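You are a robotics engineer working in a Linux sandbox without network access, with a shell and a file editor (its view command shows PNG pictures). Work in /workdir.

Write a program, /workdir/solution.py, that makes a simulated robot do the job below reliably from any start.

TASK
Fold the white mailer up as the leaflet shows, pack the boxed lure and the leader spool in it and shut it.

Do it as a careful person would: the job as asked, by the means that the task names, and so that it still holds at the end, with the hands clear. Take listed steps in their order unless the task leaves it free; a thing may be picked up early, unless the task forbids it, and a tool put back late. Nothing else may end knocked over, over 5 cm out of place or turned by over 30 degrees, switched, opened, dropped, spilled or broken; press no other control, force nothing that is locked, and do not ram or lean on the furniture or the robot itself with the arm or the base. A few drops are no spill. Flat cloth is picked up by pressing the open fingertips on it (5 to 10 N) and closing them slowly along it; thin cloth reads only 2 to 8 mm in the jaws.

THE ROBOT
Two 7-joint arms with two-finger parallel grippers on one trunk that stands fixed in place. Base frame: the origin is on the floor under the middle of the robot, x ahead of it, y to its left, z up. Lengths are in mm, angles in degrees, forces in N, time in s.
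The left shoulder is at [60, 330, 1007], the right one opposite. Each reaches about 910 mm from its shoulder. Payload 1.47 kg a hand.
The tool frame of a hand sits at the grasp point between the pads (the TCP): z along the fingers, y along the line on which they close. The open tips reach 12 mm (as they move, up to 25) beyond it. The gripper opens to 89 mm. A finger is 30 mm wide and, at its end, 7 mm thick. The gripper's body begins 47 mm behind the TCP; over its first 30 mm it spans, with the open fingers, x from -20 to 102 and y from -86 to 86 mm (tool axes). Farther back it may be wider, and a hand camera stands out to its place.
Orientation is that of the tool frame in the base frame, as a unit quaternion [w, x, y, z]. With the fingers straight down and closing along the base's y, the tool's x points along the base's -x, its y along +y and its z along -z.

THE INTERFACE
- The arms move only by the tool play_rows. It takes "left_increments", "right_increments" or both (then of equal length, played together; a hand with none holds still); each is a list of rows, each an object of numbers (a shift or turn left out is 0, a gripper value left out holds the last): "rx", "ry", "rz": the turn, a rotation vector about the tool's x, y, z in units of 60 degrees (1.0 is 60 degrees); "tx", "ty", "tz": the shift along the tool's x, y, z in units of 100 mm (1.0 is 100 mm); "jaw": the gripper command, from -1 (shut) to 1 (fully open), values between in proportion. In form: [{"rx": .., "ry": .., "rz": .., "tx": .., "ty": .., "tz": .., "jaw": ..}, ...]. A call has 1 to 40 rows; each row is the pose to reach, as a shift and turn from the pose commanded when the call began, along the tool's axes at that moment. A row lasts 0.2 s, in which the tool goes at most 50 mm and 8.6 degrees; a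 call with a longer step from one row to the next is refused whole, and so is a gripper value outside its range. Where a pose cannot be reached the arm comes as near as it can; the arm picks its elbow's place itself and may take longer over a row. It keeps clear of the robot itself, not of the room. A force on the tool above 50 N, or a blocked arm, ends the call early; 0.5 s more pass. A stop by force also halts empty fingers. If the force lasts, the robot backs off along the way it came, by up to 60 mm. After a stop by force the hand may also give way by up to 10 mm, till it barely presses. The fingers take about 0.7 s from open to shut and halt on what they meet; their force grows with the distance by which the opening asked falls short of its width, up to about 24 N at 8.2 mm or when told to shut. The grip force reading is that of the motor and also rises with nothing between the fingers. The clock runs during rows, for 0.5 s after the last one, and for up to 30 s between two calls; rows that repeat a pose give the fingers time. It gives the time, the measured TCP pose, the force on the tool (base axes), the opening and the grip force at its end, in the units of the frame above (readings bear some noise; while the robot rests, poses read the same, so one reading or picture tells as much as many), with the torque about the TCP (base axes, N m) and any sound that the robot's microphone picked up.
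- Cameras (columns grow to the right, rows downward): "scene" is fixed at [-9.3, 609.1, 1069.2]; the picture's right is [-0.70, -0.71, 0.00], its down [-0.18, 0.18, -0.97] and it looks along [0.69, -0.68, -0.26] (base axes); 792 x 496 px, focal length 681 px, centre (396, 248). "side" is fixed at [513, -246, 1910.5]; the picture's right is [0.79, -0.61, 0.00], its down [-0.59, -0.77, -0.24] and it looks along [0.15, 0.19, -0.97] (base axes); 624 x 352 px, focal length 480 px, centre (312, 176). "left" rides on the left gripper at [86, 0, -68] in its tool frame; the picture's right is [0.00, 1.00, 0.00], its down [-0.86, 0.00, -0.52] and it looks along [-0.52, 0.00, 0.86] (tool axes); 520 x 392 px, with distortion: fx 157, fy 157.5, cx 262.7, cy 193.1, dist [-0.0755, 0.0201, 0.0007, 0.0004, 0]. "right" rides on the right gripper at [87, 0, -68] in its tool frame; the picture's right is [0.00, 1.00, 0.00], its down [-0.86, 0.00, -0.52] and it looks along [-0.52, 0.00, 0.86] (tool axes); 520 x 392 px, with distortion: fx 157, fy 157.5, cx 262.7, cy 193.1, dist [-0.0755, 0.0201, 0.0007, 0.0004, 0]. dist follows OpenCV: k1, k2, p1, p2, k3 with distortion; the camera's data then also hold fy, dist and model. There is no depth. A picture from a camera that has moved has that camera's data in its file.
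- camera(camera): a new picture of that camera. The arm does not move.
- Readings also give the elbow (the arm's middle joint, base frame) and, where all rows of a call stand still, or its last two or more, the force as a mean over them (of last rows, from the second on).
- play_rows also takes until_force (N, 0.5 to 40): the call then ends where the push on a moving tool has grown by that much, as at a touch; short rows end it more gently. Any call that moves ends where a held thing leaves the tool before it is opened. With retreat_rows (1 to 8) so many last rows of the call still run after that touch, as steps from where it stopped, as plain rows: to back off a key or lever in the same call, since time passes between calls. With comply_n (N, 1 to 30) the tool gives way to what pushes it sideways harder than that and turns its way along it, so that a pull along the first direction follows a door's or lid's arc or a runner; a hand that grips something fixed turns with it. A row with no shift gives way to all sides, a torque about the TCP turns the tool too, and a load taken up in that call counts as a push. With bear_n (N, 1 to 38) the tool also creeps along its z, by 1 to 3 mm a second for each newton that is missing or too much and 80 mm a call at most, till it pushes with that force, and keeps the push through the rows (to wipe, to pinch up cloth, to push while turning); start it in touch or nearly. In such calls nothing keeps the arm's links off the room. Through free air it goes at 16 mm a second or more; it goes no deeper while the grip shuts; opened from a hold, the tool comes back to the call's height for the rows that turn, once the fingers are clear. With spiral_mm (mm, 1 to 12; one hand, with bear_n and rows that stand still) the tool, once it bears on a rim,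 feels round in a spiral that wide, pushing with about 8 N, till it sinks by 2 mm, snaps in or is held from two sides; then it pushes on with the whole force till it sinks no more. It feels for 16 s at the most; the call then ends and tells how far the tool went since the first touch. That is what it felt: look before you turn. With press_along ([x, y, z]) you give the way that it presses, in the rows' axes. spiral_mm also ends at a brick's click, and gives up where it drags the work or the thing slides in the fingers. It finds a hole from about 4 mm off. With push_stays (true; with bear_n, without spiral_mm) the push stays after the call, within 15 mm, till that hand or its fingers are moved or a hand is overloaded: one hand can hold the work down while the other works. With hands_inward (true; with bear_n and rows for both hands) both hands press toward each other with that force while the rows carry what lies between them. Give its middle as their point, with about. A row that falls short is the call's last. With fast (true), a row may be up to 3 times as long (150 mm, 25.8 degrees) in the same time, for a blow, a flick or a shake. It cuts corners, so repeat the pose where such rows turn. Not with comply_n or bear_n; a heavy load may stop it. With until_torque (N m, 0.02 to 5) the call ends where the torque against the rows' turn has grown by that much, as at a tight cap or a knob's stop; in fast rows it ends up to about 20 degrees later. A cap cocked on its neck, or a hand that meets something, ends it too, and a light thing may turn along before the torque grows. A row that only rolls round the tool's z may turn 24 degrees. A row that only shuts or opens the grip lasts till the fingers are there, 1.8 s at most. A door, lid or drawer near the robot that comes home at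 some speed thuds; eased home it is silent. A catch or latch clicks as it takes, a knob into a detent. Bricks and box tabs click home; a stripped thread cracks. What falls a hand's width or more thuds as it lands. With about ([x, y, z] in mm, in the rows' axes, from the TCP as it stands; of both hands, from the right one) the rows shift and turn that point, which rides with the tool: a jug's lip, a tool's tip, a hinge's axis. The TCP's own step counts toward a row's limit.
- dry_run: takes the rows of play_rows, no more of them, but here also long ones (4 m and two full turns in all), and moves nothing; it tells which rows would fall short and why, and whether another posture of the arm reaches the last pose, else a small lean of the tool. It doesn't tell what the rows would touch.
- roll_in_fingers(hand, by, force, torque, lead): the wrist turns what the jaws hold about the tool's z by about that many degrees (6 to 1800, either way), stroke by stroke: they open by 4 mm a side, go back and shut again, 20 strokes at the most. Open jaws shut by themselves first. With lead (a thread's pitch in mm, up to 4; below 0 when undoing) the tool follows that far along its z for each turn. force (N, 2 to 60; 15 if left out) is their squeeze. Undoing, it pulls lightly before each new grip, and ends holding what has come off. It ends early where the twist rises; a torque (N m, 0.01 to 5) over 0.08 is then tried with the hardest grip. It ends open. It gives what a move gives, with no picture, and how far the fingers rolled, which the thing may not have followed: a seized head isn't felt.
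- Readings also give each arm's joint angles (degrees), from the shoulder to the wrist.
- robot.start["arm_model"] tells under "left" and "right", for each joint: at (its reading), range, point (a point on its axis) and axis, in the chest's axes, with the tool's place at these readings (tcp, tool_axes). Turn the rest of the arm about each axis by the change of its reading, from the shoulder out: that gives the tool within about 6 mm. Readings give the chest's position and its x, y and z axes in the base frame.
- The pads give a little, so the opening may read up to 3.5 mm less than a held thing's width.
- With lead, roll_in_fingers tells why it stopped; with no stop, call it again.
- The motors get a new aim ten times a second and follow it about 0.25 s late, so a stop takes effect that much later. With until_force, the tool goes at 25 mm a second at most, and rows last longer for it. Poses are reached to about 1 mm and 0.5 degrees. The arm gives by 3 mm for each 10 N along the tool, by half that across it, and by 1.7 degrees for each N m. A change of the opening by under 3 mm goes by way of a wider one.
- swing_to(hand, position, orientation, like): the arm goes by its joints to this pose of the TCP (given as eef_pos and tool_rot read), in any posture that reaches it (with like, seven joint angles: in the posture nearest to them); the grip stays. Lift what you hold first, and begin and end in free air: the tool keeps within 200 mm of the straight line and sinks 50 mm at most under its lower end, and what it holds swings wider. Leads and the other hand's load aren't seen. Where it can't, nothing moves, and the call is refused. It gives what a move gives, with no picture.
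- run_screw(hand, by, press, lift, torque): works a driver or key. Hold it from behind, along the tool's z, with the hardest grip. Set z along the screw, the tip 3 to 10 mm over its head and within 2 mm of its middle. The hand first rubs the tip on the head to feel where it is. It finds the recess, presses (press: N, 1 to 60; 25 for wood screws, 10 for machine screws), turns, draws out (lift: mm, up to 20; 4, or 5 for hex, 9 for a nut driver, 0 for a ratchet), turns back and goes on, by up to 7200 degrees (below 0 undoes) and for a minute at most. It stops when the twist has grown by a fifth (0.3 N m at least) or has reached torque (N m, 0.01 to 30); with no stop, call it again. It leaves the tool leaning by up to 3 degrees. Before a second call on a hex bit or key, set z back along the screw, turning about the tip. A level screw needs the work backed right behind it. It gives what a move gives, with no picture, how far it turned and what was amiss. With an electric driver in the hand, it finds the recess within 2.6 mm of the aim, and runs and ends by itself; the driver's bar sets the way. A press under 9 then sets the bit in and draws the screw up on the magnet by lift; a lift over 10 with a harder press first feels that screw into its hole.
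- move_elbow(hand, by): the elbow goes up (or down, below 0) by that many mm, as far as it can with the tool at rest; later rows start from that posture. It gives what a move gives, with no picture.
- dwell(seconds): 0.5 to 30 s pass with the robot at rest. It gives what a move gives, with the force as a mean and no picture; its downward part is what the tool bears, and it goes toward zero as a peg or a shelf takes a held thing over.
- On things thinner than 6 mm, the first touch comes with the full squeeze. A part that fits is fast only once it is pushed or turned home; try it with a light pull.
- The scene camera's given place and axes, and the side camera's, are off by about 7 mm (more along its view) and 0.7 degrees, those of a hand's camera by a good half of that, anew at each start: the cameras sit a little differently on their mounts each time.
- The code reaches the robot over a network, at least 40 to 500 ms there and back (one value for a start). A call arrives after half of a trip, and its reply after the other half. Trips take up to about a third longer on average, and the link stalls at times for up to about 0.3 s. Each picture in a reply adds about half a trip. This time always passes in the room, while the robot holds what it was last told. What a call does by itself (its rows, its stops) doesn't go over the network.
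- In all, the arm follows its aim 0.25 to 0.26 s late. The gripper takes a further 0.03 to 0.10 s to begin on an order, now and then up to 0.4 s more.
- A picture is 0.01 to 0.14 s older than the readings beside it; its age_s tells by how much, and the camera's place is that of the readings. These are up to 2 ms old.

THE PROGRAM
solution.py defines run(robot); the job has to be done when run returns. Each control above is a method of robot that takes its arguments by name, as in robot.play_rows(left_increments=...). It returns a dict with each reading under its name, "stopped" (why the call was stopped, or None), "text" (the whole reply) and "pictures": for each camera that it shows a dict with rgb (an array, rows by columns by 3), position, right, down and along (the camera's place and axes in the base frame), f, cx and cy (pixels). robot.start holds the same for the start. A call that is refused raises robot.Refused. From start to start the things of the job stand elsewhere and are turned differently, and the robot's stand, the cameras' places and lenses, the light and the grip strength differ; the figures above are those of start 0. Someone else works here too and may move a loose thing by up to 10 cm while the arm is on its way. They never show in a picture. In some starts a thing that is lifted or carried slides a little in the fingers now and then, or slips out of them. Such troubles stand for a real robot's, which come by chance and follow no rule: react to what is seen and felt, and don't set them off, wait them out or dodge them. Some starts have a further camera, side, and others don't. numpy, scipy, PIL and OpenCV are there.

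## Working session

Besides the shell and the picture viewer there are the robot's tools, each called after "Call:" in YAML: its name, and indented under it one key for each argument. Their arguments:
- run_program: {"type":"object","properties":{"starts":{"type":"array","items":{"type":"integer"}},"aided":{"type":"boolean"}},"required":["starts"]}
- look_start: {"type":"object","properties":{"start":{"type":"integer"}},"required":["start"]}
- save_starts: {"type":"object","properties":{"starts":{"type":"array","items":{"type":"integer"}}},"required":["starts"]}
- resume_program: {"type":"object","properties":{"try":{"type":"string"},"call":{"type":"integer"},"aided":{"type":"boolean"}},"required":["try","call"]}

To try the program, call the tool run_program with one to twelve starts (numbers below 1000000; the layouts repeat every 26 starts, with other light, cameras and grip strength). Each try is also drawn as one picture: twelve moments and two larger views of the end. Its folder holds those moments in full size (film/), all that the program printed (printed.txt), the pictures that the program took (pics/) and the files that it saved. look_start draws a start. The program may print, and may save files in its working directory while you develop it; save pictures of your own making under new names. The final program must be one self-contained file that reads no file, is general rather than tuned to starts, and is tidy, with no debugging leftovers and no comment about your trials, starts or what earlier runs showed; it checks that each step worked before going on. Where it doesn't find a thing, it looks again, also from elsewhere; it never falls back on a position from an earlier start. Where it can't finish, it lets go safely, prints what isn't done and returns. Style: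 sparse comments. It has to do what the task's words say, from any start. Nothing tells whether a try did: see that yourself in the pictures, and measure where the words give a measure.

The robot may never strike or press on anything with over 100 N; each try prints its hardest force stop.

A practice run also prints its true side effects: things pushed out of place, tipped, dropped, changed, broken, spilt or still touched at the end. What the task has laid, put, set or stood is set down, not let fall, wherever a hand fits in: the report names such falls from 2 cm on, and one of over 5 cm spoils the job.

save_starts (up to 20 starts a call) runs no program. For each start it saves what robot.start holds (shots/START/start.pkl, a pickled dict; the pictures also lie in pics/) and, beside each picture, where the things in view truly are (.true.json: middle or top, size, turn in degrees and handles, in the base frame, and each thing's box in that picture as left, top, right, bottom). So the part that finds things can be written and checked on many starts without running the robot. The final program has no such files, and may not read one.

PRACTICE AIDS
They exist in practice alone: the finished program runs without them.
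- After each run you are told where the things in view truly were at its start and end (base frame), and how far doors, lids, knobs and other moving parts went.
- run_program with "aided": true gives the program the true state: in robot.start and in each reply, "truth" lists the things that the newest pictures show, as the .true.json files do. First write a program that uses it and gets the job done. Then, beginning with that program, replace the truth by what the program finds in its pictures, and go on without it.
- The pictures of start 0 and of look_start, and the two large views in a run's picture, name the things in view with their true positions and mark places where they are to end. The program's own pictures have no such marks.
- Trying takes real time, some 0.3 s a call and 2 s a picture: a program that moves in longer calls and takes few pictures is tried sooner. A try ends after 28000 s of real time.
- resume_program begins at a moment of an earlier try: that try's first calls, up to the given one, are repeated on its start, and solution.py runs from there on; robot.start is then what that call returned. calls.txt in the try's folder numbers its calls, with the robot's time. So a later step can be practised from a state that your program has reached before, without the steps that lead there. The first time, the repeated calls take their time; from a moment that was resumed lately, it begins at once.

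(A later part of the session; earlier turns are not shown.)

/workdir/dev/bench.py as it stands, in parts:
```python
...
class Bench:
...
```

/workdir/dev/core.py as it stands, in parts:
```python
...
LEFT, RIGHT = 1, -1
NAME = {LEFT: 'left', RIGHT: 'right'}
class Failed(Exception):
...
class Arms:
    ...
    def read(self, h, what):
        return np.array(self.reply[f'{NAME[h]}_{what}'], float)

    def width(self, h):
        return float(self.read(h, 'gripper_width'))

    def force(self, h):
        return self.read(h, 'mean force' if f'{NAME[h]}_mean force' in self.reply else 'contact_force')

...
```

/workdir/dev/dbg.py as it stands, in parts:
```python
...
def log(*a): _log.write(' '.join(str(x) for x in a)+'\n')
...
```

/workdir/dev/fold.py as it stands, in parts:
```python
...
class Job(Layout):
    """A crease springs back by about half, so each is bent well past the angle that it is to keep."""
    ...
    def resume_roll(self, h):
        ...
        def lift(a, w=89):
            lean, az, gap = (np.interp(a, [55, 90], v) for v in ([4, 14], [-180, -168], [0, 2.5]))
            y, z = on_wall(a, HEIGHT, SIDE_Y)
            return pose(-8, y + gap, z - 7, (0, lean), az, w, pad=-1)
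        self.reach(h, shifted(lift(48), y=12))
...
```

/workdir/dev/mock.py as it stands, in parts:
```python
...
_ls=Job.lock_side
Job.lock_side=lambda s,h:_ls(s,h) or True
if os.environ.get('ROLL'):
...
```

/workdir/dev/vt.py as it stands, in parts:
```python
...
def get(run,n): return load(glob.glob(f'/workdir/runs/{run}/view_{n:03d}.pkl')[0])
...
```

```bash
cd /workdir/dev; cat > hk3.py <<'E'

_LAY=[(568, 0), (579, -59), (683, -10), (685, 36), (571, 122), (631, 31), (580, 48), (570, 0), (631, -164), (535, -35), (557, 112), (568, -96), (570, 113), (567, 23), (561, -161), (608, 117), (580, -58), (583, -17), (569, -6), (569, 102), (611, -12), (614, 71), (579, 60), (572, 48), (595, 76), (579, 94)]
def _k(s):
    t=s.arms.robot.start['truth']; t=t.get('things',t) if isinstance(t,dict) else t
    c=[x for x in t if x['name']=='white mailer'][0]['centre']
    return int(np.argmin([np.hypot(c[0]-a,c[1]-b) for a,b in _LAY[12:24]]))
def _st(s,h,tag):
    a=s.arms.robot.ang; n=NAME[h]
    _S['line'].append(f"{tag}:w{s.arms.width(h):.0f},g{float(s.arms.read(h,'gripper_force')):.0f},f{s.arms.force(h)[2]:.0f},{a[n+' outer']:.0f}/{a[n+' top']:.0f}/{a[n+' inner']:.0f}"+'*'*s.clicked)
def _flush(): log('X',*_S['line']); _S['line']=[]
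_go0=Bench.go; _lock0=Job.lock_side; _res0=Job.resume_roll; _S={'in':None,'n':{},'line':[]}
def _go(self,h,way,**k):
    m=_S['in']; one=m and len(way)==1 and way[0][2]<15
    if one and m[0]=='stuck' and way[0][6]<m[1]: return
    _go0(self,h,way,**k)
    if m and not(one and way[0][6] in(30,14,9)) and not(one and m[0]=='stuck'): _st(self,h,f'{way[-1][6]:.0f}')
    if one and m[0]=='fail' and way[0][6]==m[1]: _S['in']=None; raise Failed('test')
Bench.go=_go
def _lock(self,h):
    k=_k(self); n=_S['n'][h]=_S['n'].get(h,0)+1; sab=n==1 and k<8 and (k%2==0)==(h==RIGHT)
    _S['in']=(('stuck',22),('stuck',26),('fail',18),('fail',0))[k//2] if sab else ('log',)
    dz=-5 if n==1 and not sab and k<8 and k%2==0 else 0; old=self.state['z']
    _S['line']=[k,NAME[h],n,str(_S['in']).replace(' ',''),dz]; self.state['z']+=dz
    try: return _lock0(self,h)
    finally: _S['in']=None; self.state['z']=old; _flush()
Job.lock_side=_lock
def _res(self,h):
    _st(self,h,'RESUME'); _S['in']=('log',)
    try: _res0(self,h)
    finally: _S['in']=None; _flush()
Job.resume_roll=_res
E
sed -i 's/^Job.lock_side=lambda s,h:_ls(s,h) or True/def _l2(s,h): _ls(s,h); s.arms.sounds+="click click"\nJob.lock_side=_l2/' mock.py
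./mk dbg.py; for n in 3 12 21; do ROLL=1 timeout 280 python3 mock.py $n 2>&1 | grep -E "resume|lock_side|Error|error|rows|Stop" | cut -c1-220 & done; wait
```

```text
aside:4<reach:2<resume_roll:6: l.tip-F=-0 l.link-F=-0
reach:3<resume_roll:6<roll:1: l.tip-F=-0 l.link-F=-0
resume_roll:7<roll:1<make_side:14: l.tip-F=-0 l.link-F=-0 r.back-L=2 r.back-T=2 r.tip-rfe=1
resume_roll:8<roll:1<make_side:14: l.tip-F=-0 l.link-F=-0 r.back-L=2 r.back-T=2 r.tip-rfe=0
lock_side:5<roll:3<make_side:14: l.tip-F=-0 l.link-F=-0
lock_side:9<roll:3<make_side:14: l.tip-F=-0 l.link-F=-0
lock_side:9<roll:3<make_side:14: l.tip-F=-0 l.link-F=-0
lock_side:9<roll:3<make_side:14: l.tip-F=-0 l.link-F=-0
lock_side:9<roll:3<make_side:14: l.tip-F=-0 l.link-F=-0
lock_side:9<roll:3<make_side:14: l.tip-F=-0 l.link-F=-0
lock_side:9<roll:3<make_side:14: l.tip-F=-0 l.link-F=-0
lock_side:9<roll:3<make_side:14: l.tip-F=-0 l.link-F=-0
lock_side:17<roll:3<make_side:14: l.tip-F=-0 l.link-F=-0
lock_side:17<roll:3<make_side:14: l.tip-F=-0 l.link-F=-0
lock_side:17<roll:3<make_side:14: l.tip-F=-0 l.link-F=-0 r.tip-table=-5
lock_side:17<roll:3<make_side:14: l.tip-F=-0 l.link-F=-0 r.tip-table=-9
lock_side:17<roll:3<make_side:14: l.tip-F=-0 l.link-F=-0 r.tip-table=-13
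lock_side:21<roll:3<make_side:14: l.tip-F=-0 l.link-F=-0 r.tip-table=-2
lock_side:23<roll:3<make_side:14: l.tip-F=-0 l.link-F=-0
rise:4<lock_side:24<roll:3: l.tip-F=-0 l.link-F=-0
aside:4<reach:2<resume_roll:6: r.tip-F=-0 r.link-F=-0
reach:3<resume_roll:6<roll:1: r.tip-F=-0 r.link-F=-0
resume_roll:7<roll:1<make_side:14: r.tip-F=-0 r.link-F=-0 l.back-L=2 l.back-T=2 l.tip-lfe=1
resume_roll:8<roll:1<make_side:14: l.back-L=2 l.back-T=2 l.tip-lfe=0 r.tip-F=-0 r.link-F=-0
lock_side:5<roll:3<make_side:14: r.tip-F=-0 r.link-F=-0
lock_side:9<roll:3<make_side:14: r.tip-F=-0 r.link-F=-0
lock_side:9<roll:3<make_side:14: r.tip-F=-0 r.link-F=-0
lock_side:9<roll:3<make_side:14: r.tip-F=-0 r.link-F=-0
lock_side:9<roll:3<make_side:14: r.tip-F=-0 r.link-F=-0
lock_side:9<roll:3<make_side:14: r.tip-F=-0 r.link-F=-0
lock_side:9<roll:3<make_side:14: r.tip-F=-0 r.link-F=-0
lock_side:9<roll:3<make_side:14: r.tip-F=-0 r.link-F=-0
lock_side:17<roll:3<make_side:14: r.tip-F=-0 r.link-F=-0
lock_side:17<roll:3<make_side:14: r.tip-F=-0 r.link-F=-0
lock_side:17<roll:3<make_side:14: r.tip-F=-0 r.link-F=-0 l.tip-table=-5
lock_side:17<roll:3<make_side:14: l.tip-table=-9 r.tip-F=-0 r.link-F=-0
lock_side:17<roll:3<make_side:14: l.tip-table=-13 r.tip-F=-0 r.link-F=-0
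lock_side:21<roll:3<make_side:14: l.tip-table=-2 r.tip-F=-0 r.link-F=-0
lock_side:23<roll:3<make_side:14: r.tip-F=-0 r.link-F=-0
rise:4<lock_side:24<roll:3: r.tip-F=-0 r.link-F=-0
rows 2514 calls 313
aside:4<reach:2<resume_roll:6: l.link-F=-0 l.tip-F=-0
reach:3<resume_roll:6<roll:1: l.link-F=-0 l.tip-F=-0
resume_roll:7<roll:1<make_side:14: l.link-F=-0 l.tip-F=-0 r.back-L=2 r.back-T=2 r.tip-rfe=1
resume_roll:8<roll:1<make_side:14: l.link-F=-0 l.tip-F=-0 r.back-L=2 r.back-T=2 r.tip-rfe=0
lock_side:5<roll:3<make_side:14: l.link-F=-0 l.tip-F=-0
lock_side:9<roll:3<make_side:14: l.link-F=-0 l.tip-F=-0
lock_side:9<roll:3<make_side:14: l.link-F=-0 l.tip-F=-0
lock_side:9<roll:3<make_side:14: l.link-F=-0 l.tip-F=-0
lock_side:9<roll:3<make_side:14: l.link-F=-0 l.tip-F=-0
lock_side:9<roll:3<make_side:14: l.link-F=-0 l.tip-F=-0
lock_side:9<roll:3<make_side:14: l.link-F=-0 l.tip-F=-0
lock_side:9<roll:3<make_side:14: l.link-F=-0 l.tip-F=-0
lock_side:17<roll:3<make_side:14: l.link-F=-0 l.tip-F=-0
lock_side:17<roll:3<make_side:14: l.link-F=-0 l.tip-F=-0
lock_side:17<roll:3<make_side:14: l.link-F=-0 l.tip-F=-0 r.tip-table=-5
lock_side:17<roll:3<make_side:14: l.link-F=-0 l.tip-F=-0 r.tip-table=-9
lock_side:17<roll:3<make_side:14: l.link-F=-0 l.tip-F=-0 r.tip-table=-13
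lock_side:21<roll:3<make_side:14: l.link-F=-0 l.tip-F=-0 r.tip-table=-2
lock_side:23<roll:3<make_side:14: l.link-F=-0 l.tip-F=-0
rise:4<lock_side:24<roll:3: l.link-F=-0 l.tip-F=-0
aside:4<reach:2<resume_roll:6: r.link-F=-0 r.tip-F=-0
reach:3<resume_roll:6<roll:1: r.link-F=-0 r.tip-F=-0
resume_roll:7<roll:1<make_side:14: r.link-F=-0 r.tip-F=-0 l.back-L=2 l.back-T=2 l.tip-lfe=1
resume_roll:8<roll:1<make_side:14: l.back-L=2 l.back-T=2 l.tip-lfe=0 r.link-F=-0 r.tip-F=-0
lock_side:5<roll:3<make_side:14: r.link-F=-0 r.tip-F=-0
lock_side:9<roll:3<make_side:14: r.link-F=-0 r.tip-F=-0
lock_side:9<roll:3<make_side:14: r.link-F=-0 r.tip-F=-0
lock_side:9<roll:3<make_side:14: r.link-F=-0 r.tip-F=-0
lock_side:9<roll:3<make_side:14: r.link-F=-0 r.tip-F=-0
lock_side:9<roll:3<make_side:14: r.link-F=-0 r.tip-F=-0
lock_side:9<roll:3<make_side:14: r.link-F=-0 r.tip-F=-0
lock_side:9<roll:3<make_side:14: r.link-F=-0 r.tip-F=-0
lock_side:17<roll:3<make_side:14: r.link-F=-0 r.tip-F=-0
lock_side:17<roll:3<make_side:14: r.link-F=-0 r.tip-F=-0
lock_side:17<roll:3<make_side:14: r.link-F=-0 r.tip-F=-0 l.tip-table=-5
lock_side:17<roll:3<make_side:14: l.tip-table=-9 r.link-F=-0 r.tip-F=-0
lock_side:17<roll:3<make_side:14: l.tip-table=-13 r.link-F=-0 r.tip-F=-0
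lock_side:21<roll:3<make_side:14: l.tip-table=-2 r.link-F=-0 r.tip-F=-0
lock_side:23<roll:3<make_side:14: r.link-F=-0 r.tip-F=-0
rise:4<lock_side:24<roll:3: r.link-F=-0 r.tip-F=-0
rows 2607 calls 320
aside:4<reach:2<resume_roll:6: l.tip-F=-0 l.link-F=-0
reach:3<resume_roll:6<roll:1: l.tip-F=-0 l.link-F=-0
resume_roll:7<roll:1<make_side:14: l.tip-F=-0 l.link-F=-0 r.back-L=2 r.back-T=2 r.tip-rfe=1
resume_roll:8<roll:1<make_side:14: l.tip-F=-0 l.link-F=-0 r.back-L=2 r.back-T=2 r.tip-rfe=0
lock_side:5<roll:3<make_side:14: l.tip-F=-0 l.link-F=-0
lock_side:9<roll:3<make_side:14: l.tip-F=-0 l.link-F=-0
lock_side:9<roll:3<make_side:14: l.tip-F=-0 l.link-F=-0
lock_side:9<roll:3<make_side:14: l.tip-F=-0 l.link-F=-0
lock_side:9<roll:3<make_side:14: l.tip-F=-0 l.link-F=-0
lock_side:9<roll:3<make_side:14: l.tip-F=-0 l.link-F=-0
lock_side:9<roll:3<make_side:14: l.tip-F=-0 l.link-F=-0
lock_side:9<roll:3<make_side:14: l.tip-F=-0 l.link-F=-0
lock_side:17<roll:3<make_side:14: l.tip-F=-0 l.link-F=-0
lock_side:17<roll:3<make_side:14: l.tip-F=-0 l.link-F=-0
lock_side:17<roll:3<make_side:14: l.tip-F=-0 l.link-F=-0 r.tip-table=-5
lock_side:17<roll:3<make_side:14: l.tip-F=-0 l.link-F=-0 r.tip-table=-9
lock_side:17<roll:3<make_side:14: l.tip-F=-0 l.link-F=-0 r.tip-table=-13
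lock_side:21<roll:3<make_side:14: l.tip-F=-0 l.link-F=-0 r.tip-table=-2
lock_side:23<roll:3<make_side:14: l.tip-F=-0 l.link-F=-0
rise:4<lock_side:24<roll:3: l.tip-F=-0 l.link-F=-0
aside:4<reach:2<resume_roll:6: r.tip-F=-0 r.link-F=-0
reach:3<resume_roll:6<roll:1: r.tip-F=-0 r.link-F=-0
resume_roll:7<roll:1<make_side:14: r.tip-F=-0 r.link-F=-0 l.back-L=2 l.back-T=2 l.tip-lfe=1
resume_roll:8<roll:1<make_side:14: l.back-L=2 l.back-T=2 l.tip-lfe=0 r.tip-F=-0 r.link-F=-0
lock_side:5<roll:3<make_side:14: r.tip-F=-0 r.link-F=-0
lock_side:9<roll:3<make_side:14: r.tip-F=-0 r.link-F=-0
lock_side:9<roll:3<make_side:14: r.tip-F=-0 r.link-F=-0
lock_side:9<roll:3<make_side:14: r.tip-F=-0 r.link-F=-0
lock_side:9<roll:3<make_side:14: r.tip-F=-0 r.link-F=-0
lock_side:9<roll:3<make_side:14: r.tip-F=-0 r.link-F=-0
lock_side:9<roll:3<make_side:14: r.tip-F=-0 r.link-F=-0
lock_side:9<roll:3<make_side:14: r.tip-F=-0 r.link-F=-0
lock_side:17<roll:3<make_side:14: r.tip-F=-0 r.link-F=-0
lock_side:17<roll:3<make_side:14: r.tip-F=-0 r.link-F=-0
lock_side:17<roll:3<make_side:14: r.tip-F=-0 r.link-F=-0 l.tip-table=-5
lock_side:17<roll:3<make_side:14: l.tip-table=-9 r.tip-F=-0 r.link-F=-0
lock_side:17<roll:3<make_side:14: l.tip-table=-13 r.tip-F=-0 r.link-F=-0
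lock_side:21<roll:3<make_side:14: l.tip-table=-2 r.tip-F=-0 r.link-F=-0
lock_side:23<roll:3<make_side:14: r.tip-F=-0 r.link-F=-0
rise:4<lock_side:24<roll:3: r.tip-F=-0 r.link-F=-0
rows 2703 calls 327
```

```bash
cd /workdir/dev; sed -i 's/return pose(-8, y + gap, z - 7/return pose(-13, y + gap, z - 7/' fold.py; ./mk dbg.py; ROLL=1 timeout 280 python3 mock.py 12 2>&1 | grep -E "^resume|Error|error|rows|Stop" | cut -c1-220; ./mk dbg.py hk3.py; python3 -c "import ast;ast.parse(open('../solution.py').read())"
```

```text
resume_roll:7<roll:1<make_side:14: l.tip-F=-0 l.link-F=-0 r.tip-rfe=1
resume_roll:8<roll:1<make_side:14: l.tip-F=-0 l.link-F=-0 r.tip-rfe=1
resume_roll:7<roll:1<make_side:14: r.tip-F=-0 r.link-F=-0 l.tip-lfe=1
resume_roll:8<roll:1<make_side:14: l.tip-lfe=1 r.tip-F=-0 r.link-F=-0
rows 2514 calls 313
```

Call:
run_program:
  starts: [272,273,274,275,276,277,278,279,280,281,282,283]
  aided: true

```text
start 272: the program ran to its end; ended at 859 s after 360 calls; force stops 0; side effects: none; picture: runs/064_start272/film.png
truly, at the start (base frame, mm): white mailer middle [570.0, 113.0, 741.0], turned -86.0 degrees; boxed lure middle [769.0, 363.0, 749.0], turned 66.0 degrees; white mailer inside top [574.0, 113.0, 743.0], turned -86.0 degrees; leader spool middle [783.0, -180.0, 748.0], turned 110.0 degrees
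truly, at the end (base frame, mm): white mailer middle [546.0, 9.0, 741.0], turned -90.0 degrees; boxed lure middle [577.0, 9.0, 752.0], turned 90.0 degrees; white mailer inside top [550.0, 9.0, 743.0], turned -90.0 degrees; leader spool middle [524.0, 9.0, 751.0], turned 151.0 degrees; white mailer left wall top middle [546.0, 99.0, 803.0], turned to 80.7 degrees (shut 90.0, open 0.0); white mailer right wall top middle [545.0, -81.0, 803.0], turned to 81.0 degrees (shut 90.0, open 0.0); white mailer right outer wall middle [545.0, -85.0, 772.0], turned to 89.6 degrees (shut 90.0, open 0.0); white mailer left outer wall middle [546.0, 102.0, 772.0], turned to 89.6 degrees (shut 90.0, open 0.0); white mailer left lid wing middle [546.0, 86.0, 778.0], turned to 101.7 degrees (shut 90.0, open 0.0); white mailer right lid wing middle [545.0, -68.0, 778.0], turned to 102.9 degrees (shut 90.0, open 0.0); white mailer left inner wall middle [546.0, 95.0, 774.0], turned to 98.6 degrees (shut 90.0, open 0.0); white mailer right inner wall middle [545.0, -78.0, 774.0], turned to 98.2 degrees (shut 90.0, open 0.0); white mailer right front ear middle [512.0, -81.0, 771.0], turned to 89.5 degrees (shut 90.0, open 0.0); white mailer left front ear middle [513.0, 99.0, 771.0], turned to 89.5 degrees (shut 90.0, open 0.0); white mailer left back ear middle [578.0, 99.0, 770.0], turned to 89.5 degrees (shut 90.0, open 0.0); white mailer right back ear middle [577.0, -82.0, 770.0], turned to 89.5 degrees (shut 90.0, open 0.0)
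truly, parts that move: white mailer left front ear turns from 90 (shut) to 0 (open) degrees: -0 at the start, -16.1 to 149 on the way, 89.5 at the end; white mailer left outer wall turns from 90 (shut) to 0 (open) degrees: -0 at the start, -0 to 90.4 on the way, 89.6 at the end; white mailer left wall top turns from 90 (shut) to 0 (open) degrees: 0 at the start, 0 to 92.1 on the way, 80.7 at the end; white mailer left inner wall turns from 90 (shut) to 0 (open) degrees: 0 at the start, -0.4 to 104.3 on the way, 98.6 at the end; white mailer front wall turns from 90 (shut) to 0 (open) degrees: 0 at the start, 0 to 142.5 on the way, 89.1 at the end; white mailer left back ear turns from 90 (shut) to 0 (open) degrees: 0 at the start, -75 to 141.8 on the way, 89.5 at the end; white mailer back wall turns from 90 (shut) to 0 (open) degrees: -0 at the start, -0 to 161.4 on the way, 91.3 at the end; white mailer right front ear turns from 90 (shut) to 0 (open) degrees: -0 at the start, -16.1 to 149.9 on the way, 89.5 at the end
The mailer is folded, packed and shut.

start 273: the program ran to its end; ended at 812 s after 348 calls; force stops 0; side effects: none; picture: runs/064_start273/film.png
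truly, at the start (base frame, mm): white mailer middle [567.0, 23.0, 741.0], turned -93.0 degrees; boxed lure middle [791.0, 299.0, 749.0], turned -120.0 degrees; white mailer inside top [571.0, 23.0, 743.0], turned -93.0 degrees; leader spool middle [745.0, -187.0, 748.0], turned -41.0 degrees; white mailer left inner wall middle [576.0, 214.0, 741.0], turned to 0.0 degrees (shut 90.0, open 0.0); white mailer left wall top middle [574.0, 181.0, 741.0], turned to 0.0 degrees (shut 90.0, open 0.0); white mailer left outer wall middle [573.0, 147.0, 741.0], turned to -0.0 degrees (shut 90.0, open 0.0); white mailer left front ear middle [484.0, 144.0, 741.0], turned to -0.0 degrees (shut 90.0, open 0.0); white mailer left back ear middle [661.0, 135.0, 741.0], turned to 0.0 degrees (shut 90.0, open 0.0); white mailer left lid wing middle [750.0, 120.0, 741.0], turned to 0.0 degrees (shut 90.0, open 0.0); white mailer front wall middle [478.0, 28.0, 741.0], turned to 0.0 degrees (shut 90.0, open 0.0); white mailer back wall middle [657.0, 19.0, 741.0], turned to -0.0 degrees (shut 90.0, open 0.0); white mailer lid middle [744.0, 15.0, 741.0], turned to -0.0 degrees (shut 90.0, open 0.0); white mailer right front ear middle [474.0, -88.0, 741.0], turned to -0.0 degrees (shut 90.0, open 0.0); white mailer right outer wall middle [561.0, -100.0, 741.0], turned to -0.0 degrees (shut 90.0, open 0.0); white mailer right back ear middle [650.0, -97.0, 741.0], turned to 0.0 degrees (shut 90.0, open 0.0)
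truly, at the end (base frame, mm): white mailer middle [541.0, 10.0, 741.0], turned -90.0 degrees; boxed lure middle [574.0, 9.0, 752.0], turned -92.0 degrees; white mailer inside top [545.0, 10.0, 743.0], turned -90.0 degrees; leader spool middle [520.0, 10.0, 751.0], turned -1.0 degrees; white mailer right wall top middle [541.0, -80.0, 803.0], turned to 83.5 degrees (shut 90.0, open 0.0); white mailer left wall top middle [542.0, 100.0, 803.0], turned to 79.8 degrees (shut 90.0, open 0.0); white mailer right outer wall middle [541.0, -83.0, 772.0], turned to 89.6 degrees (shut 90.0, open 0.0); white mailer right lid wing middle [541.0, -67.0, 778.0], turned to 101.6 degrees (shut 90.0, open 0.0); white mailer left outer wall middle [542.0, 104.0, 772.0], turned to 89.6 degrees (shut 90.0, open 0.0); white mailer right inner wall middle [541.0, -76.0, 773.0], turned to 95.8 degrees (shut 90.0, open 0.0); white mailer left lid wing middle [542.0, 88.0, 778.0], turned to 101.7 degrees (shut 90.0, open 0.0); white mailer left inner wall middle [542.0, 97.0, 774.0], turned to 99.4 degrees (shut 90.0, open 0.0); white mailer right front ear middle [507.0, -80.0, 771.0], turned to 89.5 degrees (shut 90.0, open 0.0); white mailer right back ear middle [573.0, -80.0, 770.0], turned to 89.5 degrees (shut 90.0, open 0.0); white mailer left front ear middle [508.0, 100.0, 771.0], turned to 89.5 degrees (shut 90.0, open 0.0); white mailer left back ear middle [574.0, 100.0, 770.0], turned to 89.5 degrees (shut 90.0, open 0.0)
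truly, parts that move: white mailer left inner wall turns from 90 (shut) to 0 (open) degrees: 0 at the start, 0 to 109.7 on the way, 99.4 at the end; white mailer left wall top turns from 90 (shut) to 0 (open) degrees: 0 at the start, 0 to 92.2 on the way, 79.8 at the end; white mailer left outer wall turns from 90 (shut) to 0 (open) degrees: -0 at the start, -0 to 90.4 on the way, 89.6 at the end; white mailer left front ear turns from 90 (shut) to 0 (open) degrees: -0 at the start, -17.1 to 149.4 on the way, 89.5 at the end; white mailer left back ear turns from 90 (shut) to 0 (open) degrees: 0 at the start, -74.8 to 142.2 on the way, 89.5 at the end; white mailer left lid wing turns from 90 (shut) to 0 (open) degrees: 0 at the start, 0 to 172 on the way, 101.7 at the end; white mailer front wall turns from 90 (shut) to 0 (open) degrees: 0 at the start, 0 to 142.9 on the way, 89.1 at the end; white mailer back wall turns from 90 (shut) to 0 (open) degrees: -0 at the start, -0 to 161.4 on the way, 91.3 at the end
The mailer is folded, packed and shut.

start 274: the program ran to its end; ended at 884 s after 341 calls; force stops 0; side effects: none; picture: runs/064_start274/film.png
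truly, at the start (base frame, mm): white mailer middle [561.0, -161.0, 741.0], turned -77.0 degrees; boxed lure middle [814.0, 281.0, 749.0], turned -65.0 degrees; white mailer inside top [565.0, -160.0, 743.0], turned -77.0 degrees; leader spool middle [720.0, -341.0, 748.0], turned -109.0 degrees; teal t-shirt middle [819.0, 605.0, 751.0]
truly, at the end (base frame, mm): white mailer middle [541.0, 7.0, 741.0], turned -90.0 degrees; boxed lure middle [573.0, 8.0, 752.0], turned -91.0 degrees; white mailer inside top [545.0, 7.0, 743.0], turned -90.0 degrees; leader spool middle [518.0, 4.0, 751.0], turned -78.0 degrees; white mailer left wall top middle [542.0, 97.0, 803.0], turned to 80.5 degrees (shut 90.0, open 0.0); white mailer right wall top middle [541.0, -83.0, 803.0], turned to 81.4 degrees (shut 90.0, open 0.0); white mailer left outer wall middle [542.0, 101.0, 772.0], turned to 89.6 degrees (shut 90.0, open 0.0); white mailer left inner wall middle [542.0, 93.0, 774.0], turned to 98.7 degrees (shut 90.0, open 0.0); white mailer left lid wing middle [542.0, 84.0, 778.0], turned to 103.0 degrees (shut 90.0, open 0.0); white mailer right outer wall middle [541.0, -86.0, 772.0], turned to 89.6 degrees (shut 90.0, open 0.0); white mailer right lid wing middle [541.0, -70.0, 778.0], turned to 102.0 degrees (shut 90.0, open 0.0); white mailer right inner wall middle [541.0, -79.0, 774.0], turned to 97.9 degrees (shut 90.0, open 0.0); white mailer left front ear middle [508.0, 97.0, 771.0], turned to 89.5 degrees (shut 90.0, open 0.0); white mailer left back ear middle [574.0, 97.0, 770.0], turned to 89.5 degrees (shut 90.0, open 0.0); white mailer right front ear middle [508.0, -83.0, 771.0], turned to 89.5 degrees (shut 90.0, open 0.0); white mailer right back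 ear middle [573.0, -83.0, 770.0], turned to 89.5 degrees (shut 90.0, open 0.0)
truly, parts that move: white mailer left inner wall turns from 90 (shut) to 0 (open) degrees: 0 at the start, 0 to 108.8 on the way, 98.7 at the end; white mailer left wall top turns from 90 (shut) to 0 (open) degrees: 0 at the start, 0 to 97.1 on the way, 80.5 at the end; white mailer left outer wall turns from 90 (shut) to 0 (open) degrees: -0 at the start, -0 to 90.4 on the way, 89.6 at the end; white mailer left back ear turns from 90 (shut) to 0 (open) degrees: 0 at the start, -76 to 144.6 on the way, 89.5 at the end; white mailer left front ear turns from 90 (shut) to 0 (open) degrees: -0 at the start, -14.8 to 148.6 on the way, 89.5 at the end; white mailer left lid wing turns from 90 (shut) to 0 (open) degrees: 0 at the start, -0.3 to 172 on the way, 103 at the end; white mailer front wall turns from 90 (shut) to 0 (open) degrees: 0 at the start, 0 to 142.1 on the way, 89.1 at the end; white mailer right front ear turns from 90 (shut) to 0 (open) degrees: -0 at the start, -14.8 to 148.7 on the way, 89.5 at the end
The mailer is folded, packed and shut.

start 275: the program ran to its end; ended at 841 s after 333 calls; force stops 0; side effects: none; picture: runs/064_start275/film.png
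truly, at the start (base frame, mm): white mailer middle [608.0, 117.0, 741.0], turned -75.0 degrees; boxed lure middle [673.0, 495.0, 749.0], turned -123.0 degrees; white mailer inside top [611.0, 118.0, 743.0], turned -75.0 degrees; leader spool middle [739.0, -189.0, 748.0], turned 8.0 degrees
truly, at the end (base frame, mm): white mailer middle [544.0, 9.0, 741.0], turned -91.0 degrees; boxed lure middle [576.0, 9.0, 752.0], turned -91.0 degrees; white mailer inside top [548.0, 9.0, 743.0], turned -91.0 degrees; leader spool middle [522.0, 8.0, 751.0], turned 46.0 degrees; white mailer right wall top middle [543.0, -82.0, 803.0], turned to 81.0 degrees (shut 90.0, open 0.0); white mailer left wall top middle [544.0, 99.0, 803.0], turned to 80.4 degrees (shut 90.0, open 0.0); white mailer right outer wall middle [543.0, -85.0, 772.0], turned to 89.6 degrees (shut 90.0, open 0.0); white mailer right lid wing middle [543.0, -69.0, 778.0], turned to 101.8 degrees (shut 90.0, open 0.0); white mailer right inner wall middle [543.0, -78.0, 774.0], turned to 98.3 degrees (shut 90.0, open 0.0); white mailer right front ear middle [509.0, -81.0, 771.0], turned to 89.5 degrees (shut 90.0, open 0.0); white mailer left outer wall middle [544.0, 102.0, 772.0], turned to 89.6 degrees (shut 90.0, open 0.0); white mailer right back ear middle [575.0, -82.0, 770.0], turned to 89.5 degrees (shut 90.0, open 0.0); white mailer left lid wing middle [544.0, 86.0, 778.0], turned to 101.8 degrees (shut 90.0, open 0.0); white mailer left inner wall middle [544.0, 95.0, 774.0], turned to 98.8 degrees (shut 90.0, open 0.0); white mailer left front ear middle [511.0, 99.0, 771.0], turned to 89.5 degrees (shut 90.0, open 0.0); white mailer left back ear middle [576.0, 98.0, 770.0], turned to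 89.5 degrees (shut 90.0, open 0.0)
truly, parts that move: white mailer left front ear turns from 90 (shut) to 0 (open) degrees: -0 at the start, -18.4 to 147.5 on the way, 89.5 at the end; white mailer left outer wall turns from 90 (shut) to 0 (open) degrees: -0 at the start, -0 to 90.4 on the way, 89.6 at the end; white mailer left wall top turns from 90 (shut) to 0 (open) degrees: 0 at the start, 0 to 92.1 on the way, 80.4 at the end; white mailer left inner wall turns from 90 (shut) to 0 (open) degrees: 0 at the start, 0 to 109.6 on the way, 98.8 at the end; white mailer front wall turns from 90 (shut) to 0 (open) degrees: 0 at the start, 0 to 143.4 on the way, 89.1 at the end; white mailer left back ear turns from 90 (shut) to 0 (open) degrees: 0 at the start, -74.2 to 143.3 on the way, 89.5 at the end; white mailer back wall turns from 90 (shut) to 0 (open) degrees: -0 at the start, -0 to 161.2 on the way, 91.3 at the end; white mailer right front ear turns from 90 (shut) to 0 (open) degrees: -0 at the start, -18.4 to 145.3 on the way, 89.5 at the end
The mailer is folded, packed and shut.

start 276: the program ran to its end; ended at 854 s after 354 calls; force stops 0; side effects: none; picture: runs/064_start276/film.png
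truly, at the start (base frame, mm): white mailer middle [580.0, -58.0, 741.0], turned -114.0 degrees; boxed lure middle [816.0, 292.0, 749.0], turned -82.0 degrees; white mailer inside top [584.0, -60.0, 743.0], turned -114.0 degrees; leader spool middle [720.0, -406.0, 748.0], turned 177.0 degrees; teal t-shirt middle [819.0, 505.0, 751.0]
truly, at the end (base frame, mm): white mailer middle [543.0, 9.0, 741.0], turned -90.0 degrees; boxed lure middle [575.0, 8.0, 752.0], turned -91.0 degrees; white mailer inside top [547.0, 9.0, 743.0], turned -90.0 degrees; leader spool middle [519.0, 7.0, 751.0], turned -142.0 degrees; white mailer left wall top middle [543.0, 99.0, 803.0], turned to 79.9 degrees (shut 90.0, open 0.0); white mailer right wall top middle [543.0, -82.0, 803.0], turned to 80.6 degrees (shut 90.0, open 0.0); white mailer left outer wall middle [543.0, 102.0, 772.0], turned to 89.6 degrees (shut 90.0, open 0.0); white mailer left lid wing middle [543.0, 86.0, 778.0], turned to 101.7 degrees (shut 90.0, open 0.0); white mailer left inner wall middle [543.0, 95.0, 774.0], turned to 99.3 degrees (shut 90.0, open 0.0); white mailer right outer wall middle [543.0, -85.0, 772.0], turned to 89.6 degrees (shut 90.0, open 0.0); white mailer right lid wing middle [543.0, -69.0, 778.0], turned to 101.7 degrees (shut 90.0, open 0.0); white mailer right inner wall middle [543.0, -78.0, 774.0], turned to 98.6 degrees (shut 90.0, open 0.0); white mailer left front ear middle [510.0, 99.0, 771.0], turned to 89.5 degrees (shut 90.0, open 0.0); white mailer left back ear middle [575.0, 99.0, 770.0], turned to 89.5 degrees (shut 90.0, open 0.0); white mailer right front ear middle [510.0, -81.0, 771.0], turned to 89.5 degrees (shut 90.0, open 0.0); white mailer right back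 ear middle [575.0, -82.0, 770.0], turned to 89.5 degrees (shut 90.0, open 0.0)
truly, parts that move: white mailer left front ear turns from 90 (shut) to 0 (open) degrees: -0 at the start, -15 to 149 on the way, 89.5 at the end; white mailer left inner wall turns from 90 (shut) to 0 (open) degrees: 0 at the start, -0.7 to 109.5 on the way, 99.3 at the end; white mailer left wall top turns from 90 (shut) to 0 (open) degrees: 0 at the start, 0 to 91.3 on the way, 79.9 at the end; white mailer left outer wall turns from 90 (shut) to 0 (open) degrees: -0 at the start, -0 to 90.4 on the way, 89.6 at the end; white mailer front wall turns from 90 (shut) to 0 (open) degrees: 0 at the start, 0 to 142.1 on the way, 89.1 at the end; white mailer left back ear turns from 90 (shut) to 0 (open) degrees: 0 at the start, -73.8 to 142.8 on the way, 89.5 at the end; white mailer right inner wall turns from 90 (shut) to 0 (open) degrees: 0 at the start, 0 to 109.5 on the way, 98.6 at the end; white mailer right wall top turns from 90 (shut) to 0 (open) degrees: 0 at the start, -0.7 to 97 on the way, 80.6 at the end
backing off: test
The mailer is folded, packed and shut.

start 277: the program ran to its end; ended at 852 s after 335 calls; force stops 0; side effects: none; picture: runs/064_start277/film.png
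truly, at the start (base frame, mm): white mailer middle [583.0, -17.0, 741.0], turned -93.0 degrees; boxed lure middle [781.0, 210.0, 749.0], turned -99.0 degrees; white mailer inside top [587.0, -17.0, 743.0], turned -93.0 degrees; leader spool middle [683.0, -345.0, 748.0], turned 49.0 degrees; white mailer left front ear middle [502.0, 104.0, 741.0], turned to -0.0 degrees (shut 90.0, open 0.0); white mailer right inner wall middle [572.0, -208.0, 741.0], turned to 0.0 degrees (shut 90.0, open 0.0); white mailer left inner wall middle [594.0, 174.0, 741.0], turned to 0.0 degrees (shut 90.0, open 0.0); white mailer left wall top middle [593.0, 140.0, 741.0], turned to 0.0 degrees (shut 90.0, open 0.0); white mailer right front ear middle [489.0, -128.0, 741.0], turned to -0.0 degrees (shut 90.0, open 0.0); white mailer right wall top middle [574.0, -175.0, 741.0], turned to 0.0 degrees (shut 90.0, open 0.0); white mailer left outer wall middle [591.0, 107.0, 741.0], turned to -0.0 degrees (shut 90.0, open 0.0); white mailer right outer wall middle [576.0, -141.0, 741.0], turned to -0.0 degrees (shut 90.0, open 0.0); white mailer front wall middle [494.0, -12.0, 741.0], turned to 0.0 degrees (shut 90.0, open 0.0); white mailer right back ear middle [665.0, -138.0, 741.0], turned to 0.0 degrees (shut 90.0, open 0.0); white mailer left back ear middle [678.0, 94.0, 741.0], turned to 0.0 degrees (shut 90.0, open 0.0); white mailer back wall middle [673.0, -22.0, 741.0], turned to -0.0 degrees (shut 90.0, open 0.0)
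truly, at the end (base frame, mm): white mailer middle [544.0, 9.0, 741.0], turned -90.0 degrees; boxed lure middle [575.0, 7.0, 752.0], turned -91.0 degrees; white mailer inside top [548.0, 9.0, 743.0], turned -90.0 degrees; leader spool middle [520.0, 10.0, 751.0], turned 88.0 degrees; white mailer right wall top middle [543.0, -81.0, 803.0], turned to 80.8 degrees (shut 90.0, open 0.0); white mailer left wall top middle [545.0, 100.0, 803.0], turned to 80.2 degrees (shut 90.0, open 0.0); white mailer right outer wall middle [543.0, -84.0, 772.0], turned to 89.6 degrees (shut 90.0, open 0.0); white mailer right lid wing middle [544.0, -68.0, 778.0], turned to 102.9 degrees (shut 90.0, open 0.0); white mailer right inner wall middle [543.0, -77.0, 774.0], turned to 98.4 degrees (shut 90.0, open 0.0); white mailer left outer wall middle [545.0, 103.0, 772.0], turned to 89.6 degrees (shut 90.0, open 0.0); white mailer left inner wall middle [545.0, 96.0, 774.0], turned to 99.1 degrees (shut 90.0, open 0.0); white mailer left lid wing middle [545.0, 86.0, 778.0], turned to 102.9 degrees (shut 90.0, open 0.0); white mailer right front ear middle [510.0, -80.0, 771.0], turned to 89.5 degrees (shut 90.0, open 0.0); white mailer right back ear middle [576.0, -81.0, 770.0], turned to 89.5 degrees (shut 90.0, open 0.0); white mailer left front ear middle [511.0, 100.0, 771.0], turned to 89.5 degrees (shut 90.0, open 0.0); white mailer left back ear middle [577.0, 99.0, 770.0], turned to 89.5 degrees (shut 90.0, open 0.0)
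truly, parts that move: white mailer left front ear turns from 90 (shut) to 0 (open) degrees: -0 at the start, -14.9 to 145.3 on the way, 89.5 at the end; white mailer right inner wall turns from 90 (shut) to 0 (open) degrees: 0 at the start, -0.9 to 107.9 on the way, 98.4 at the end; white mailer left inner wall turns from 90 (shut) to 0 (open) degrees: 0 at the start, 0 to 107.6 on the way, 99.1 at the end; white mailer left wall top turns from 90 (shut) to 0 (open) degrees: 0 at the start, 0 to 91.9 on the way, 80.2 at the end; white mailer right front ear turns from 90 (shut) to 0 (open) degrees: -0 at the start, -14.9 to 151.6 on the way, 89.5 at the end; white mailer right wall top turns from 90 (shut) to 0 (open) degrees: 0 at the start, -0.7 to 96.1 on the way, 80.8 at the end; white mailer left outer wall turns from 90 (shut) to 0 (open) degrees: -0 at the start, -0 to 90.4 on the way, 89.6 at the end; white mailer right outer wall turns from 90 (shut) to 0 (open) degrees: -0 at the start, -0 to 90.4 on the way, 89.6 at the end
backing off: test
The mailer is folded, packed and shut.

start 278: the program ran to its end; ended at 857 s after 306 calls; force stops 0; side effects: none; picture: runs/064_start278/film.png
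truly, at the start (base frame, mm): white mailer middle [569.0, -6.0, 741.0], turned -81.0 degrees; boxed lure middle [698.0, 280.0, 749.0], turned -63.0 degrees; white mailer inside top [573.0, -5.0, 743.0], turned -81.0 degrees; leader spool middle [745.0, -362.0, 748.0], turned -129.0 degrees
truly, at the end (base frame, mm): white mailer middle [545.0, 9.0, 741.0], turned -91.0 degrees; boxed lure middle [576.0, 8.0, 752.0], turned -91.0 degrees; white mailer inside top [549.0, 9.0, 743.0], turned -91.0 degrees; leader spool middle [521.0, 7.0, 751.0], turned -89.0 degrees; white mailer right wall top middle [544.0, -82.0, 803.0], turned to 81.0 degrees (shut 90.0, open 0.0); white mailer left wall top middle [546.0, 99.0, 803.0], turned to 81.1 degrees (shut 90.0, open 0.0); white mailer right outer wall middle [544.0, -85.0, 772.0], turned to 89.6 degrees (shut 90.0, open 0.0); white mailer right lid wing middle [545.0, -68.0, 778.0], turned to 103.0 degrees (shut 90.0, open 0.0); white mailer left outer wall middle [547.0, 102.0, 772.0], turned to 89.6 degrees (shut 90.0, open 0.0); white mailer right inner wall middle [544.0, -78.0, 774.0], turned to 98.2 degrees (shut 90.0, open 0.0); white mailer left inner wall middle [546.0, 95.0, 774.0], turned to 98.2 degrees (shut 90.0, open 0.0); white mailer left lid wing middle [546.0, 86.0, 778.0], turned to 103.0 degrees (shut 90.0, open 0.0); white mailer right front ear middle [511.0, -81.0, 771.0], turned to 89.5 degrees (shut 90.0, open 0.0); white mailer right back ear middle [576.0, -82.0, 770.0], turned to 89.5 degrees (shut 90.0, open 0.0); white mailer left front ear middle [513.0, 99.0, 771.0], turned to 89.5 degrees (shut 90.0, open 0.0); white mailer left back ear middle [579.0, 98.0, 770.0], turned to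 89.5 degrees (shut 90.0, open 0.0)
truly, parts that move: white mailer left inner wall turns from 90 (shut) to 0 (open) degrees: 0 at the start, -0.5 to 103.3 on the way, 98.2 at the end; white mailer left wall top turns from 90 (shut) to 0 (open) degrees: 0 at the start, 0 to 93.2 on the way, 81.1 at the end; white mailer left outer wall turns from 90 (shut) to 0 (open) degrees: -0 at the start, -0 to 90.4 on the way, 89.6 at the end; white mailer left front ear turns from 90 (shut) to 0 (open) degrees: -0 at the start, -16.1 to 146.5 on the way, 89.5 at the end; white mailer left back ear turns from 90 (shut) to 0 (open) degrees: 0 at the start, -75.5 to 142.6 on the way, 89.5 at the end; white mailer left lid wing turns from 90 (shut) to 0 (open) degrees: 0 at the start, -0.5 to 172 on the way, 103 at the end; white mailer front wall turns from 90 (shut) to 0 (open) degrees: 0 at the start, 0 to 142.4 on the way, 89.1 at the end; white mailer back wall turns from 90 (shut) to 0 (open) degrees: -0 at the start, -0 to 161.6 on the way, 91.3 at the end
backing off: test
The mailer is folded, packed and shut.

start 279: the program ran to its end; ended at 765 s after 322 calls; force stops 0; side effects: none; picture: runs/064_start279/film.png
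truly, at the start (base frame, mm): white mailer middle [569.0, 101.0, 741.0], turned -112.0 degrees; boxed lure middle [834.0, 271.0, 749.0], turned -78.0 degrees; white mailer inside top [573.0, 100.0, 743.0], turned -112.0 degrees; leader spool middle [747.0, -217.0, 748.0], turned 36.0 degrees; white mailer front wall middle [487.0, 135.0, 741.0], turned to 0.0 degrees (shut 90.0, open 0.0); white mailer left front ear middle [531.0, 242.0, 741.0], turned to -0.0 degrees (shut 90.0, open 0.0); white mailer right front ear middle [444.0, 27.0, 741.0], turned to -0.0 degrees (shut 90.0, open 0.0); white mailer left outer wall middle [616.0, 216.0, 741.0], turned to -0.0 degrees (shut 90.0, open 0.0); white mailer left wall top middle [629.0, 248.0, 741.0], turned to 0.0 degrees (shut 90.0, open 0.0); white mailer left inner wall middle [641.0, 278.0, 741.0], turned to 0.0 degrees (shut 90.0, open 0.0); white mailer right outer wall middle [523.0, -14.0, 741.0], turned to -0.0 degrees (shut 90.0, open 0.0); white mailer right wall top middle [510.0, -45.0, 741.0], turned to 0.0 degrees (shut 90.0, open 0.0); white mailer back wall middle [653.0, 68.0, 741.0], turned to -0.0 degrees (shut 90.0, open 0.0); white mailer left back ear middle [695.0, 176.0, 741.0], turned to 0.0 degrees (shut 90.0, open 0.0); white mailer right inner wall middle [498.0, -76.0, 741.0], turned to 0.0 degrees (shut 90.0, open 0.0); white mailer right back ear middle [608.0, -39.0, 741.0], turned to 0.0 degrees (shut 90.0, open 0.0)
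truly, at the end (base frame, mm): white mailer middle [543.0, 11.0, 741.0], turned -90.0 degrees; boxed lure middle [575.0, 12.0, 752.0], turned -91.0 degrees; white mailer inside top [547.0, 11.0, 743.0], turned -90.0 degrees; leader spool middle [520.0, 11.0, 751.0], turned 79.0 degrees; white mailer right wall top middle [543.0, -80.0, 803.0], turned to 81.0 degrees (shut 90.0, open 0.0); white mailer left wall top middle [543.0, 101.0, 803.0], turned to 80.9 degrees (shut 90.0, open 0.0); white mailer right outer wall middle [543.0, -83.0, 772.0], turned to 89.6 degrees (shut 90.0, open 0.0); white mailer right lid wing middle [543.0, -66.0, 778.0], turned to 102.9 degrees (shut 90.0, open 0.0); white mailer right inner wall middle [543.0, -76.0, 774.0], turned to 98.3 degrees (shut 90.0, open 0.0); white mailer left outer wall middle [543.0, 104.0, 772.0], turned to 89.6 degrees (shut 90.0, open 0.0); white mailer left lid wing middle [543.0, 88.0, 778.0], turned to 101.5 degrees (shut 90.0, open 0.0); white mailer left inner wall middle [543.0, 97.0, 774.0], turned to 98.3 degrees (shut 90.0, open 0.0); white mailer right front ear middle [509.0, -80.0, 771.0], turned to 89.5 degrees (shut 90.0, open 0.0); white mailer right back ear middle [575.0, -80.0, 770.0], turned to 89.5 degrees (shut 90.0, open 0.0); white mailer left front ear middle [509.0, 101.0, 771.0], turned to 89.5 degrees (shut 90.0, open 0.0); white mailer left back ear middle [575.0, 101.0, 770.0], turned to 89.5 degrees (shut 90.0, open 0.0)
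truly, parts that move: white mailer front wall turns from 90 (shut) to 0 (open) degrees: 0 at the start, 0 to 142.5 on the way, 89.1 at the end; white mailer left front ear turns from 90 (shut) to 0 (open) degrees: -0 at the start, -16.3 to 150.3 on the way, 89.5 at the end; white mailer right front ear turns from 90 (shut) to 0 (open) degrees: -0 at the start, -16.3 to 148 on the way, 89.5 at the end; white mailer left outer wall turns from 90 (shut) to 0 (open) degrees: -0 at the start, -0 to 90.4 on the way, 89.6 at the end; white mailer left wall top turns from 90 (shut) to 0 (open) degrees: 0 at the start, 0 to 91.9 on the way, 80.9 at the end; white mailer left inner wall turns from 90 (shut) to 0 (open) degrees: 0 at the start, -1 to 101.9 on the way, 98.3 at the end; white mailer right outer wall turns from 90 (shut) to 0 (open) degrees: -0 at the start, -0 to 90.4 on the way, 89.6 at the end; white mailer right wall top turns from 90 (shut) to 0 (open) degrees: 0 at the start, -0.8 to 94.6 on the way, 81 at the end
backing off: test
The mailer is folded, packed and shut.

start 280: the program ran to its end; ended at 890 s after 339 calls; force stops 0; side effects: none; picture: runs/064_start280/film.png
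truly, at the start (base frame, mm): white mailer middle [611.0, -12.0, 741.0], turned 61.0 degrees; boxed lure middle [760.0, 393.0, 749.0], turned -82.0 degrees; white mailer inside top [608.0, -10.0, 743.0], turned 61.0 degrees; leader spool middle [702.0, -333.0, 748.0], turned 72.0 degrees; white mailer tuck flap middle [383.0, 117.0, 741.0], turned to -0.0 degrees (shut 90.0, open 0.0); white mailer right lid wing middle [507.0, 167.0, 741.0], turned to 0.0 degrees (shut 90.0, open 0.0); white mailer lid middle [457.0, 76.0, 741.0], turned to -0.0 degrees (shut 90.0, open 0.0); white mailer back wall middle [533.0, 32.0, 741.0], turned to -0.0 degrees (shut 90.0, open 0.0); white mailer right back ear middle [591.0, 133.0, 741.0], turned to 0.0 degrees (shut 90.0, open 0.0); white mailer left lid wing middle [404.0, -15.0, 741.0], turned to 0.0 degrees (shut 90.0, open 0.0); white mailer left back ear middle [477.0, -69.0, 741.0], turned to 0.0 degrees (shut 90.0, open 0.0); white mailer right outer wall middle [672.0, 96.0, 741.0], turned to -0.0 degrees (shut 90.0, open 0.0); white mailer right wall top middle [689.0, 126.0, 741.0], turned to 0.0 degrees (shut 90.0, open 0.0); white mailer right inner wall middle [705.0, 155.0, 741.0], turned to 0.0 degrees (shut 90.0, open 0.0); white mailer left outer wall middle [550.0, -120.0, 741.0], turned to -0.0 degrees (shut 90.0, open 0.0)
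truly, at the end (base frame, mm): white mailer middle [545.0, 9.0, 741.0], turned -90.0 degrees; boxed lure middle [578.0, 11.0, 752.0], turned -91.0 degrees; white mailer inside top [549.0, 9.0, 743.0], turned -90.0 degrees; leader spool middle [523.0, 9.0, 751.0], turned 116.0 degrees; white mailer left wall top middle [546.0, 99.0, 803.0], turned to 80.5 degrees (shut 90.0, open 0.0); white mailer right wall top middle [545.0, -81.0, 803.0], turned to 81.2 degrees (shut 90.0, open 0.0); white mailer left outer wall middle [546.0, 103.0, 772.0], turned to 89.6 degrees (shut 90.0, open 0.0); white mailer right outer wall middle [545.0, -84.0, 772.0], turned to 89.6 degrees (shut 90.0, open 0.0); white mailer left lid wing middle [546.0, 87.0, 778.0], turned to 101.8 degrees (shut 90.0, open 0.0); white mailer left inner wall middle [546.0, 96.0, 774.0], turned to 98.7 degrees (shut 90.0, open 0.0); white mailer right lid wing middle [545.0, -68.0, 778.0], turned to 103.0 degrees (shut 90.0, open 0.0); white mailer right inner wall middle [545.0, -77.0, 774.0], turned to 98.0 degrees (shut 90.0, open 0.0); white mailer left front ear middle [512.0, 100.0, 771.0], turned to 89.5 degrees (shut 90.0, open 0.0); white mailer right front ear middle [512.0, -81.0, 771.0], turned to 89.5 degrees (shut 90.0, open 0.0); white mailer left back ear middle [578.0, 99.0, 770.0], turned to 89.5 degrees (shut 90.0, open 0.0); white mailer right back ear middle [577.0, -81.0, 770.0], turned to 89.5 degrees (shut 90.0, open 0.0)
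truly, parts that move: white mailer tuck flap turns from 90 (shut) to 0 (open) degrees: -0 at the start, -0 to 112.5 on the way, 88.5 at the end; white mailer right lid wing turns from 90 (shut) to 0 (open) degrees: 0 at the start, 0 to 172 on the way, 103 at the end; white mailer lid turns from 90 (shut) to 0 (open) degrees: -0 at the start, -6.3 to 91.1 on the way, 91 at the end; white mailer back wall turns from 90 (shut) to 0 (open) degrees: -0 at the start, -0 to 161.2 on the way, 91.3 at the end; white mailer right back ear turns from 90 (shut) to 0 (open) degrees: 0 at the start, -74 to 145.5 on the way, 89.5 at the end; white mailer left lid wing turns from 90 (shut) to 0 (open) degrees: 0 at the start, -0.1 to 172 on the way, 101.8 at the end; white mailer left back ear turns from 90 (shut) to 0 (open) degrees: 0 at the start, -74 to 144.5 on the way, 89.5 at the end; white mailer right outer wall turns from 90 (shut) to 0 (open) degrees: -0 at the start, -0 to 90.4 on the way, 89.6 at the end
The mailer is folded, packed and shut.

start 281: the program ran to its end; ended at 841 s after 344 calls; force stops 0; side effects: none; picture: runs/064_start281/film.png
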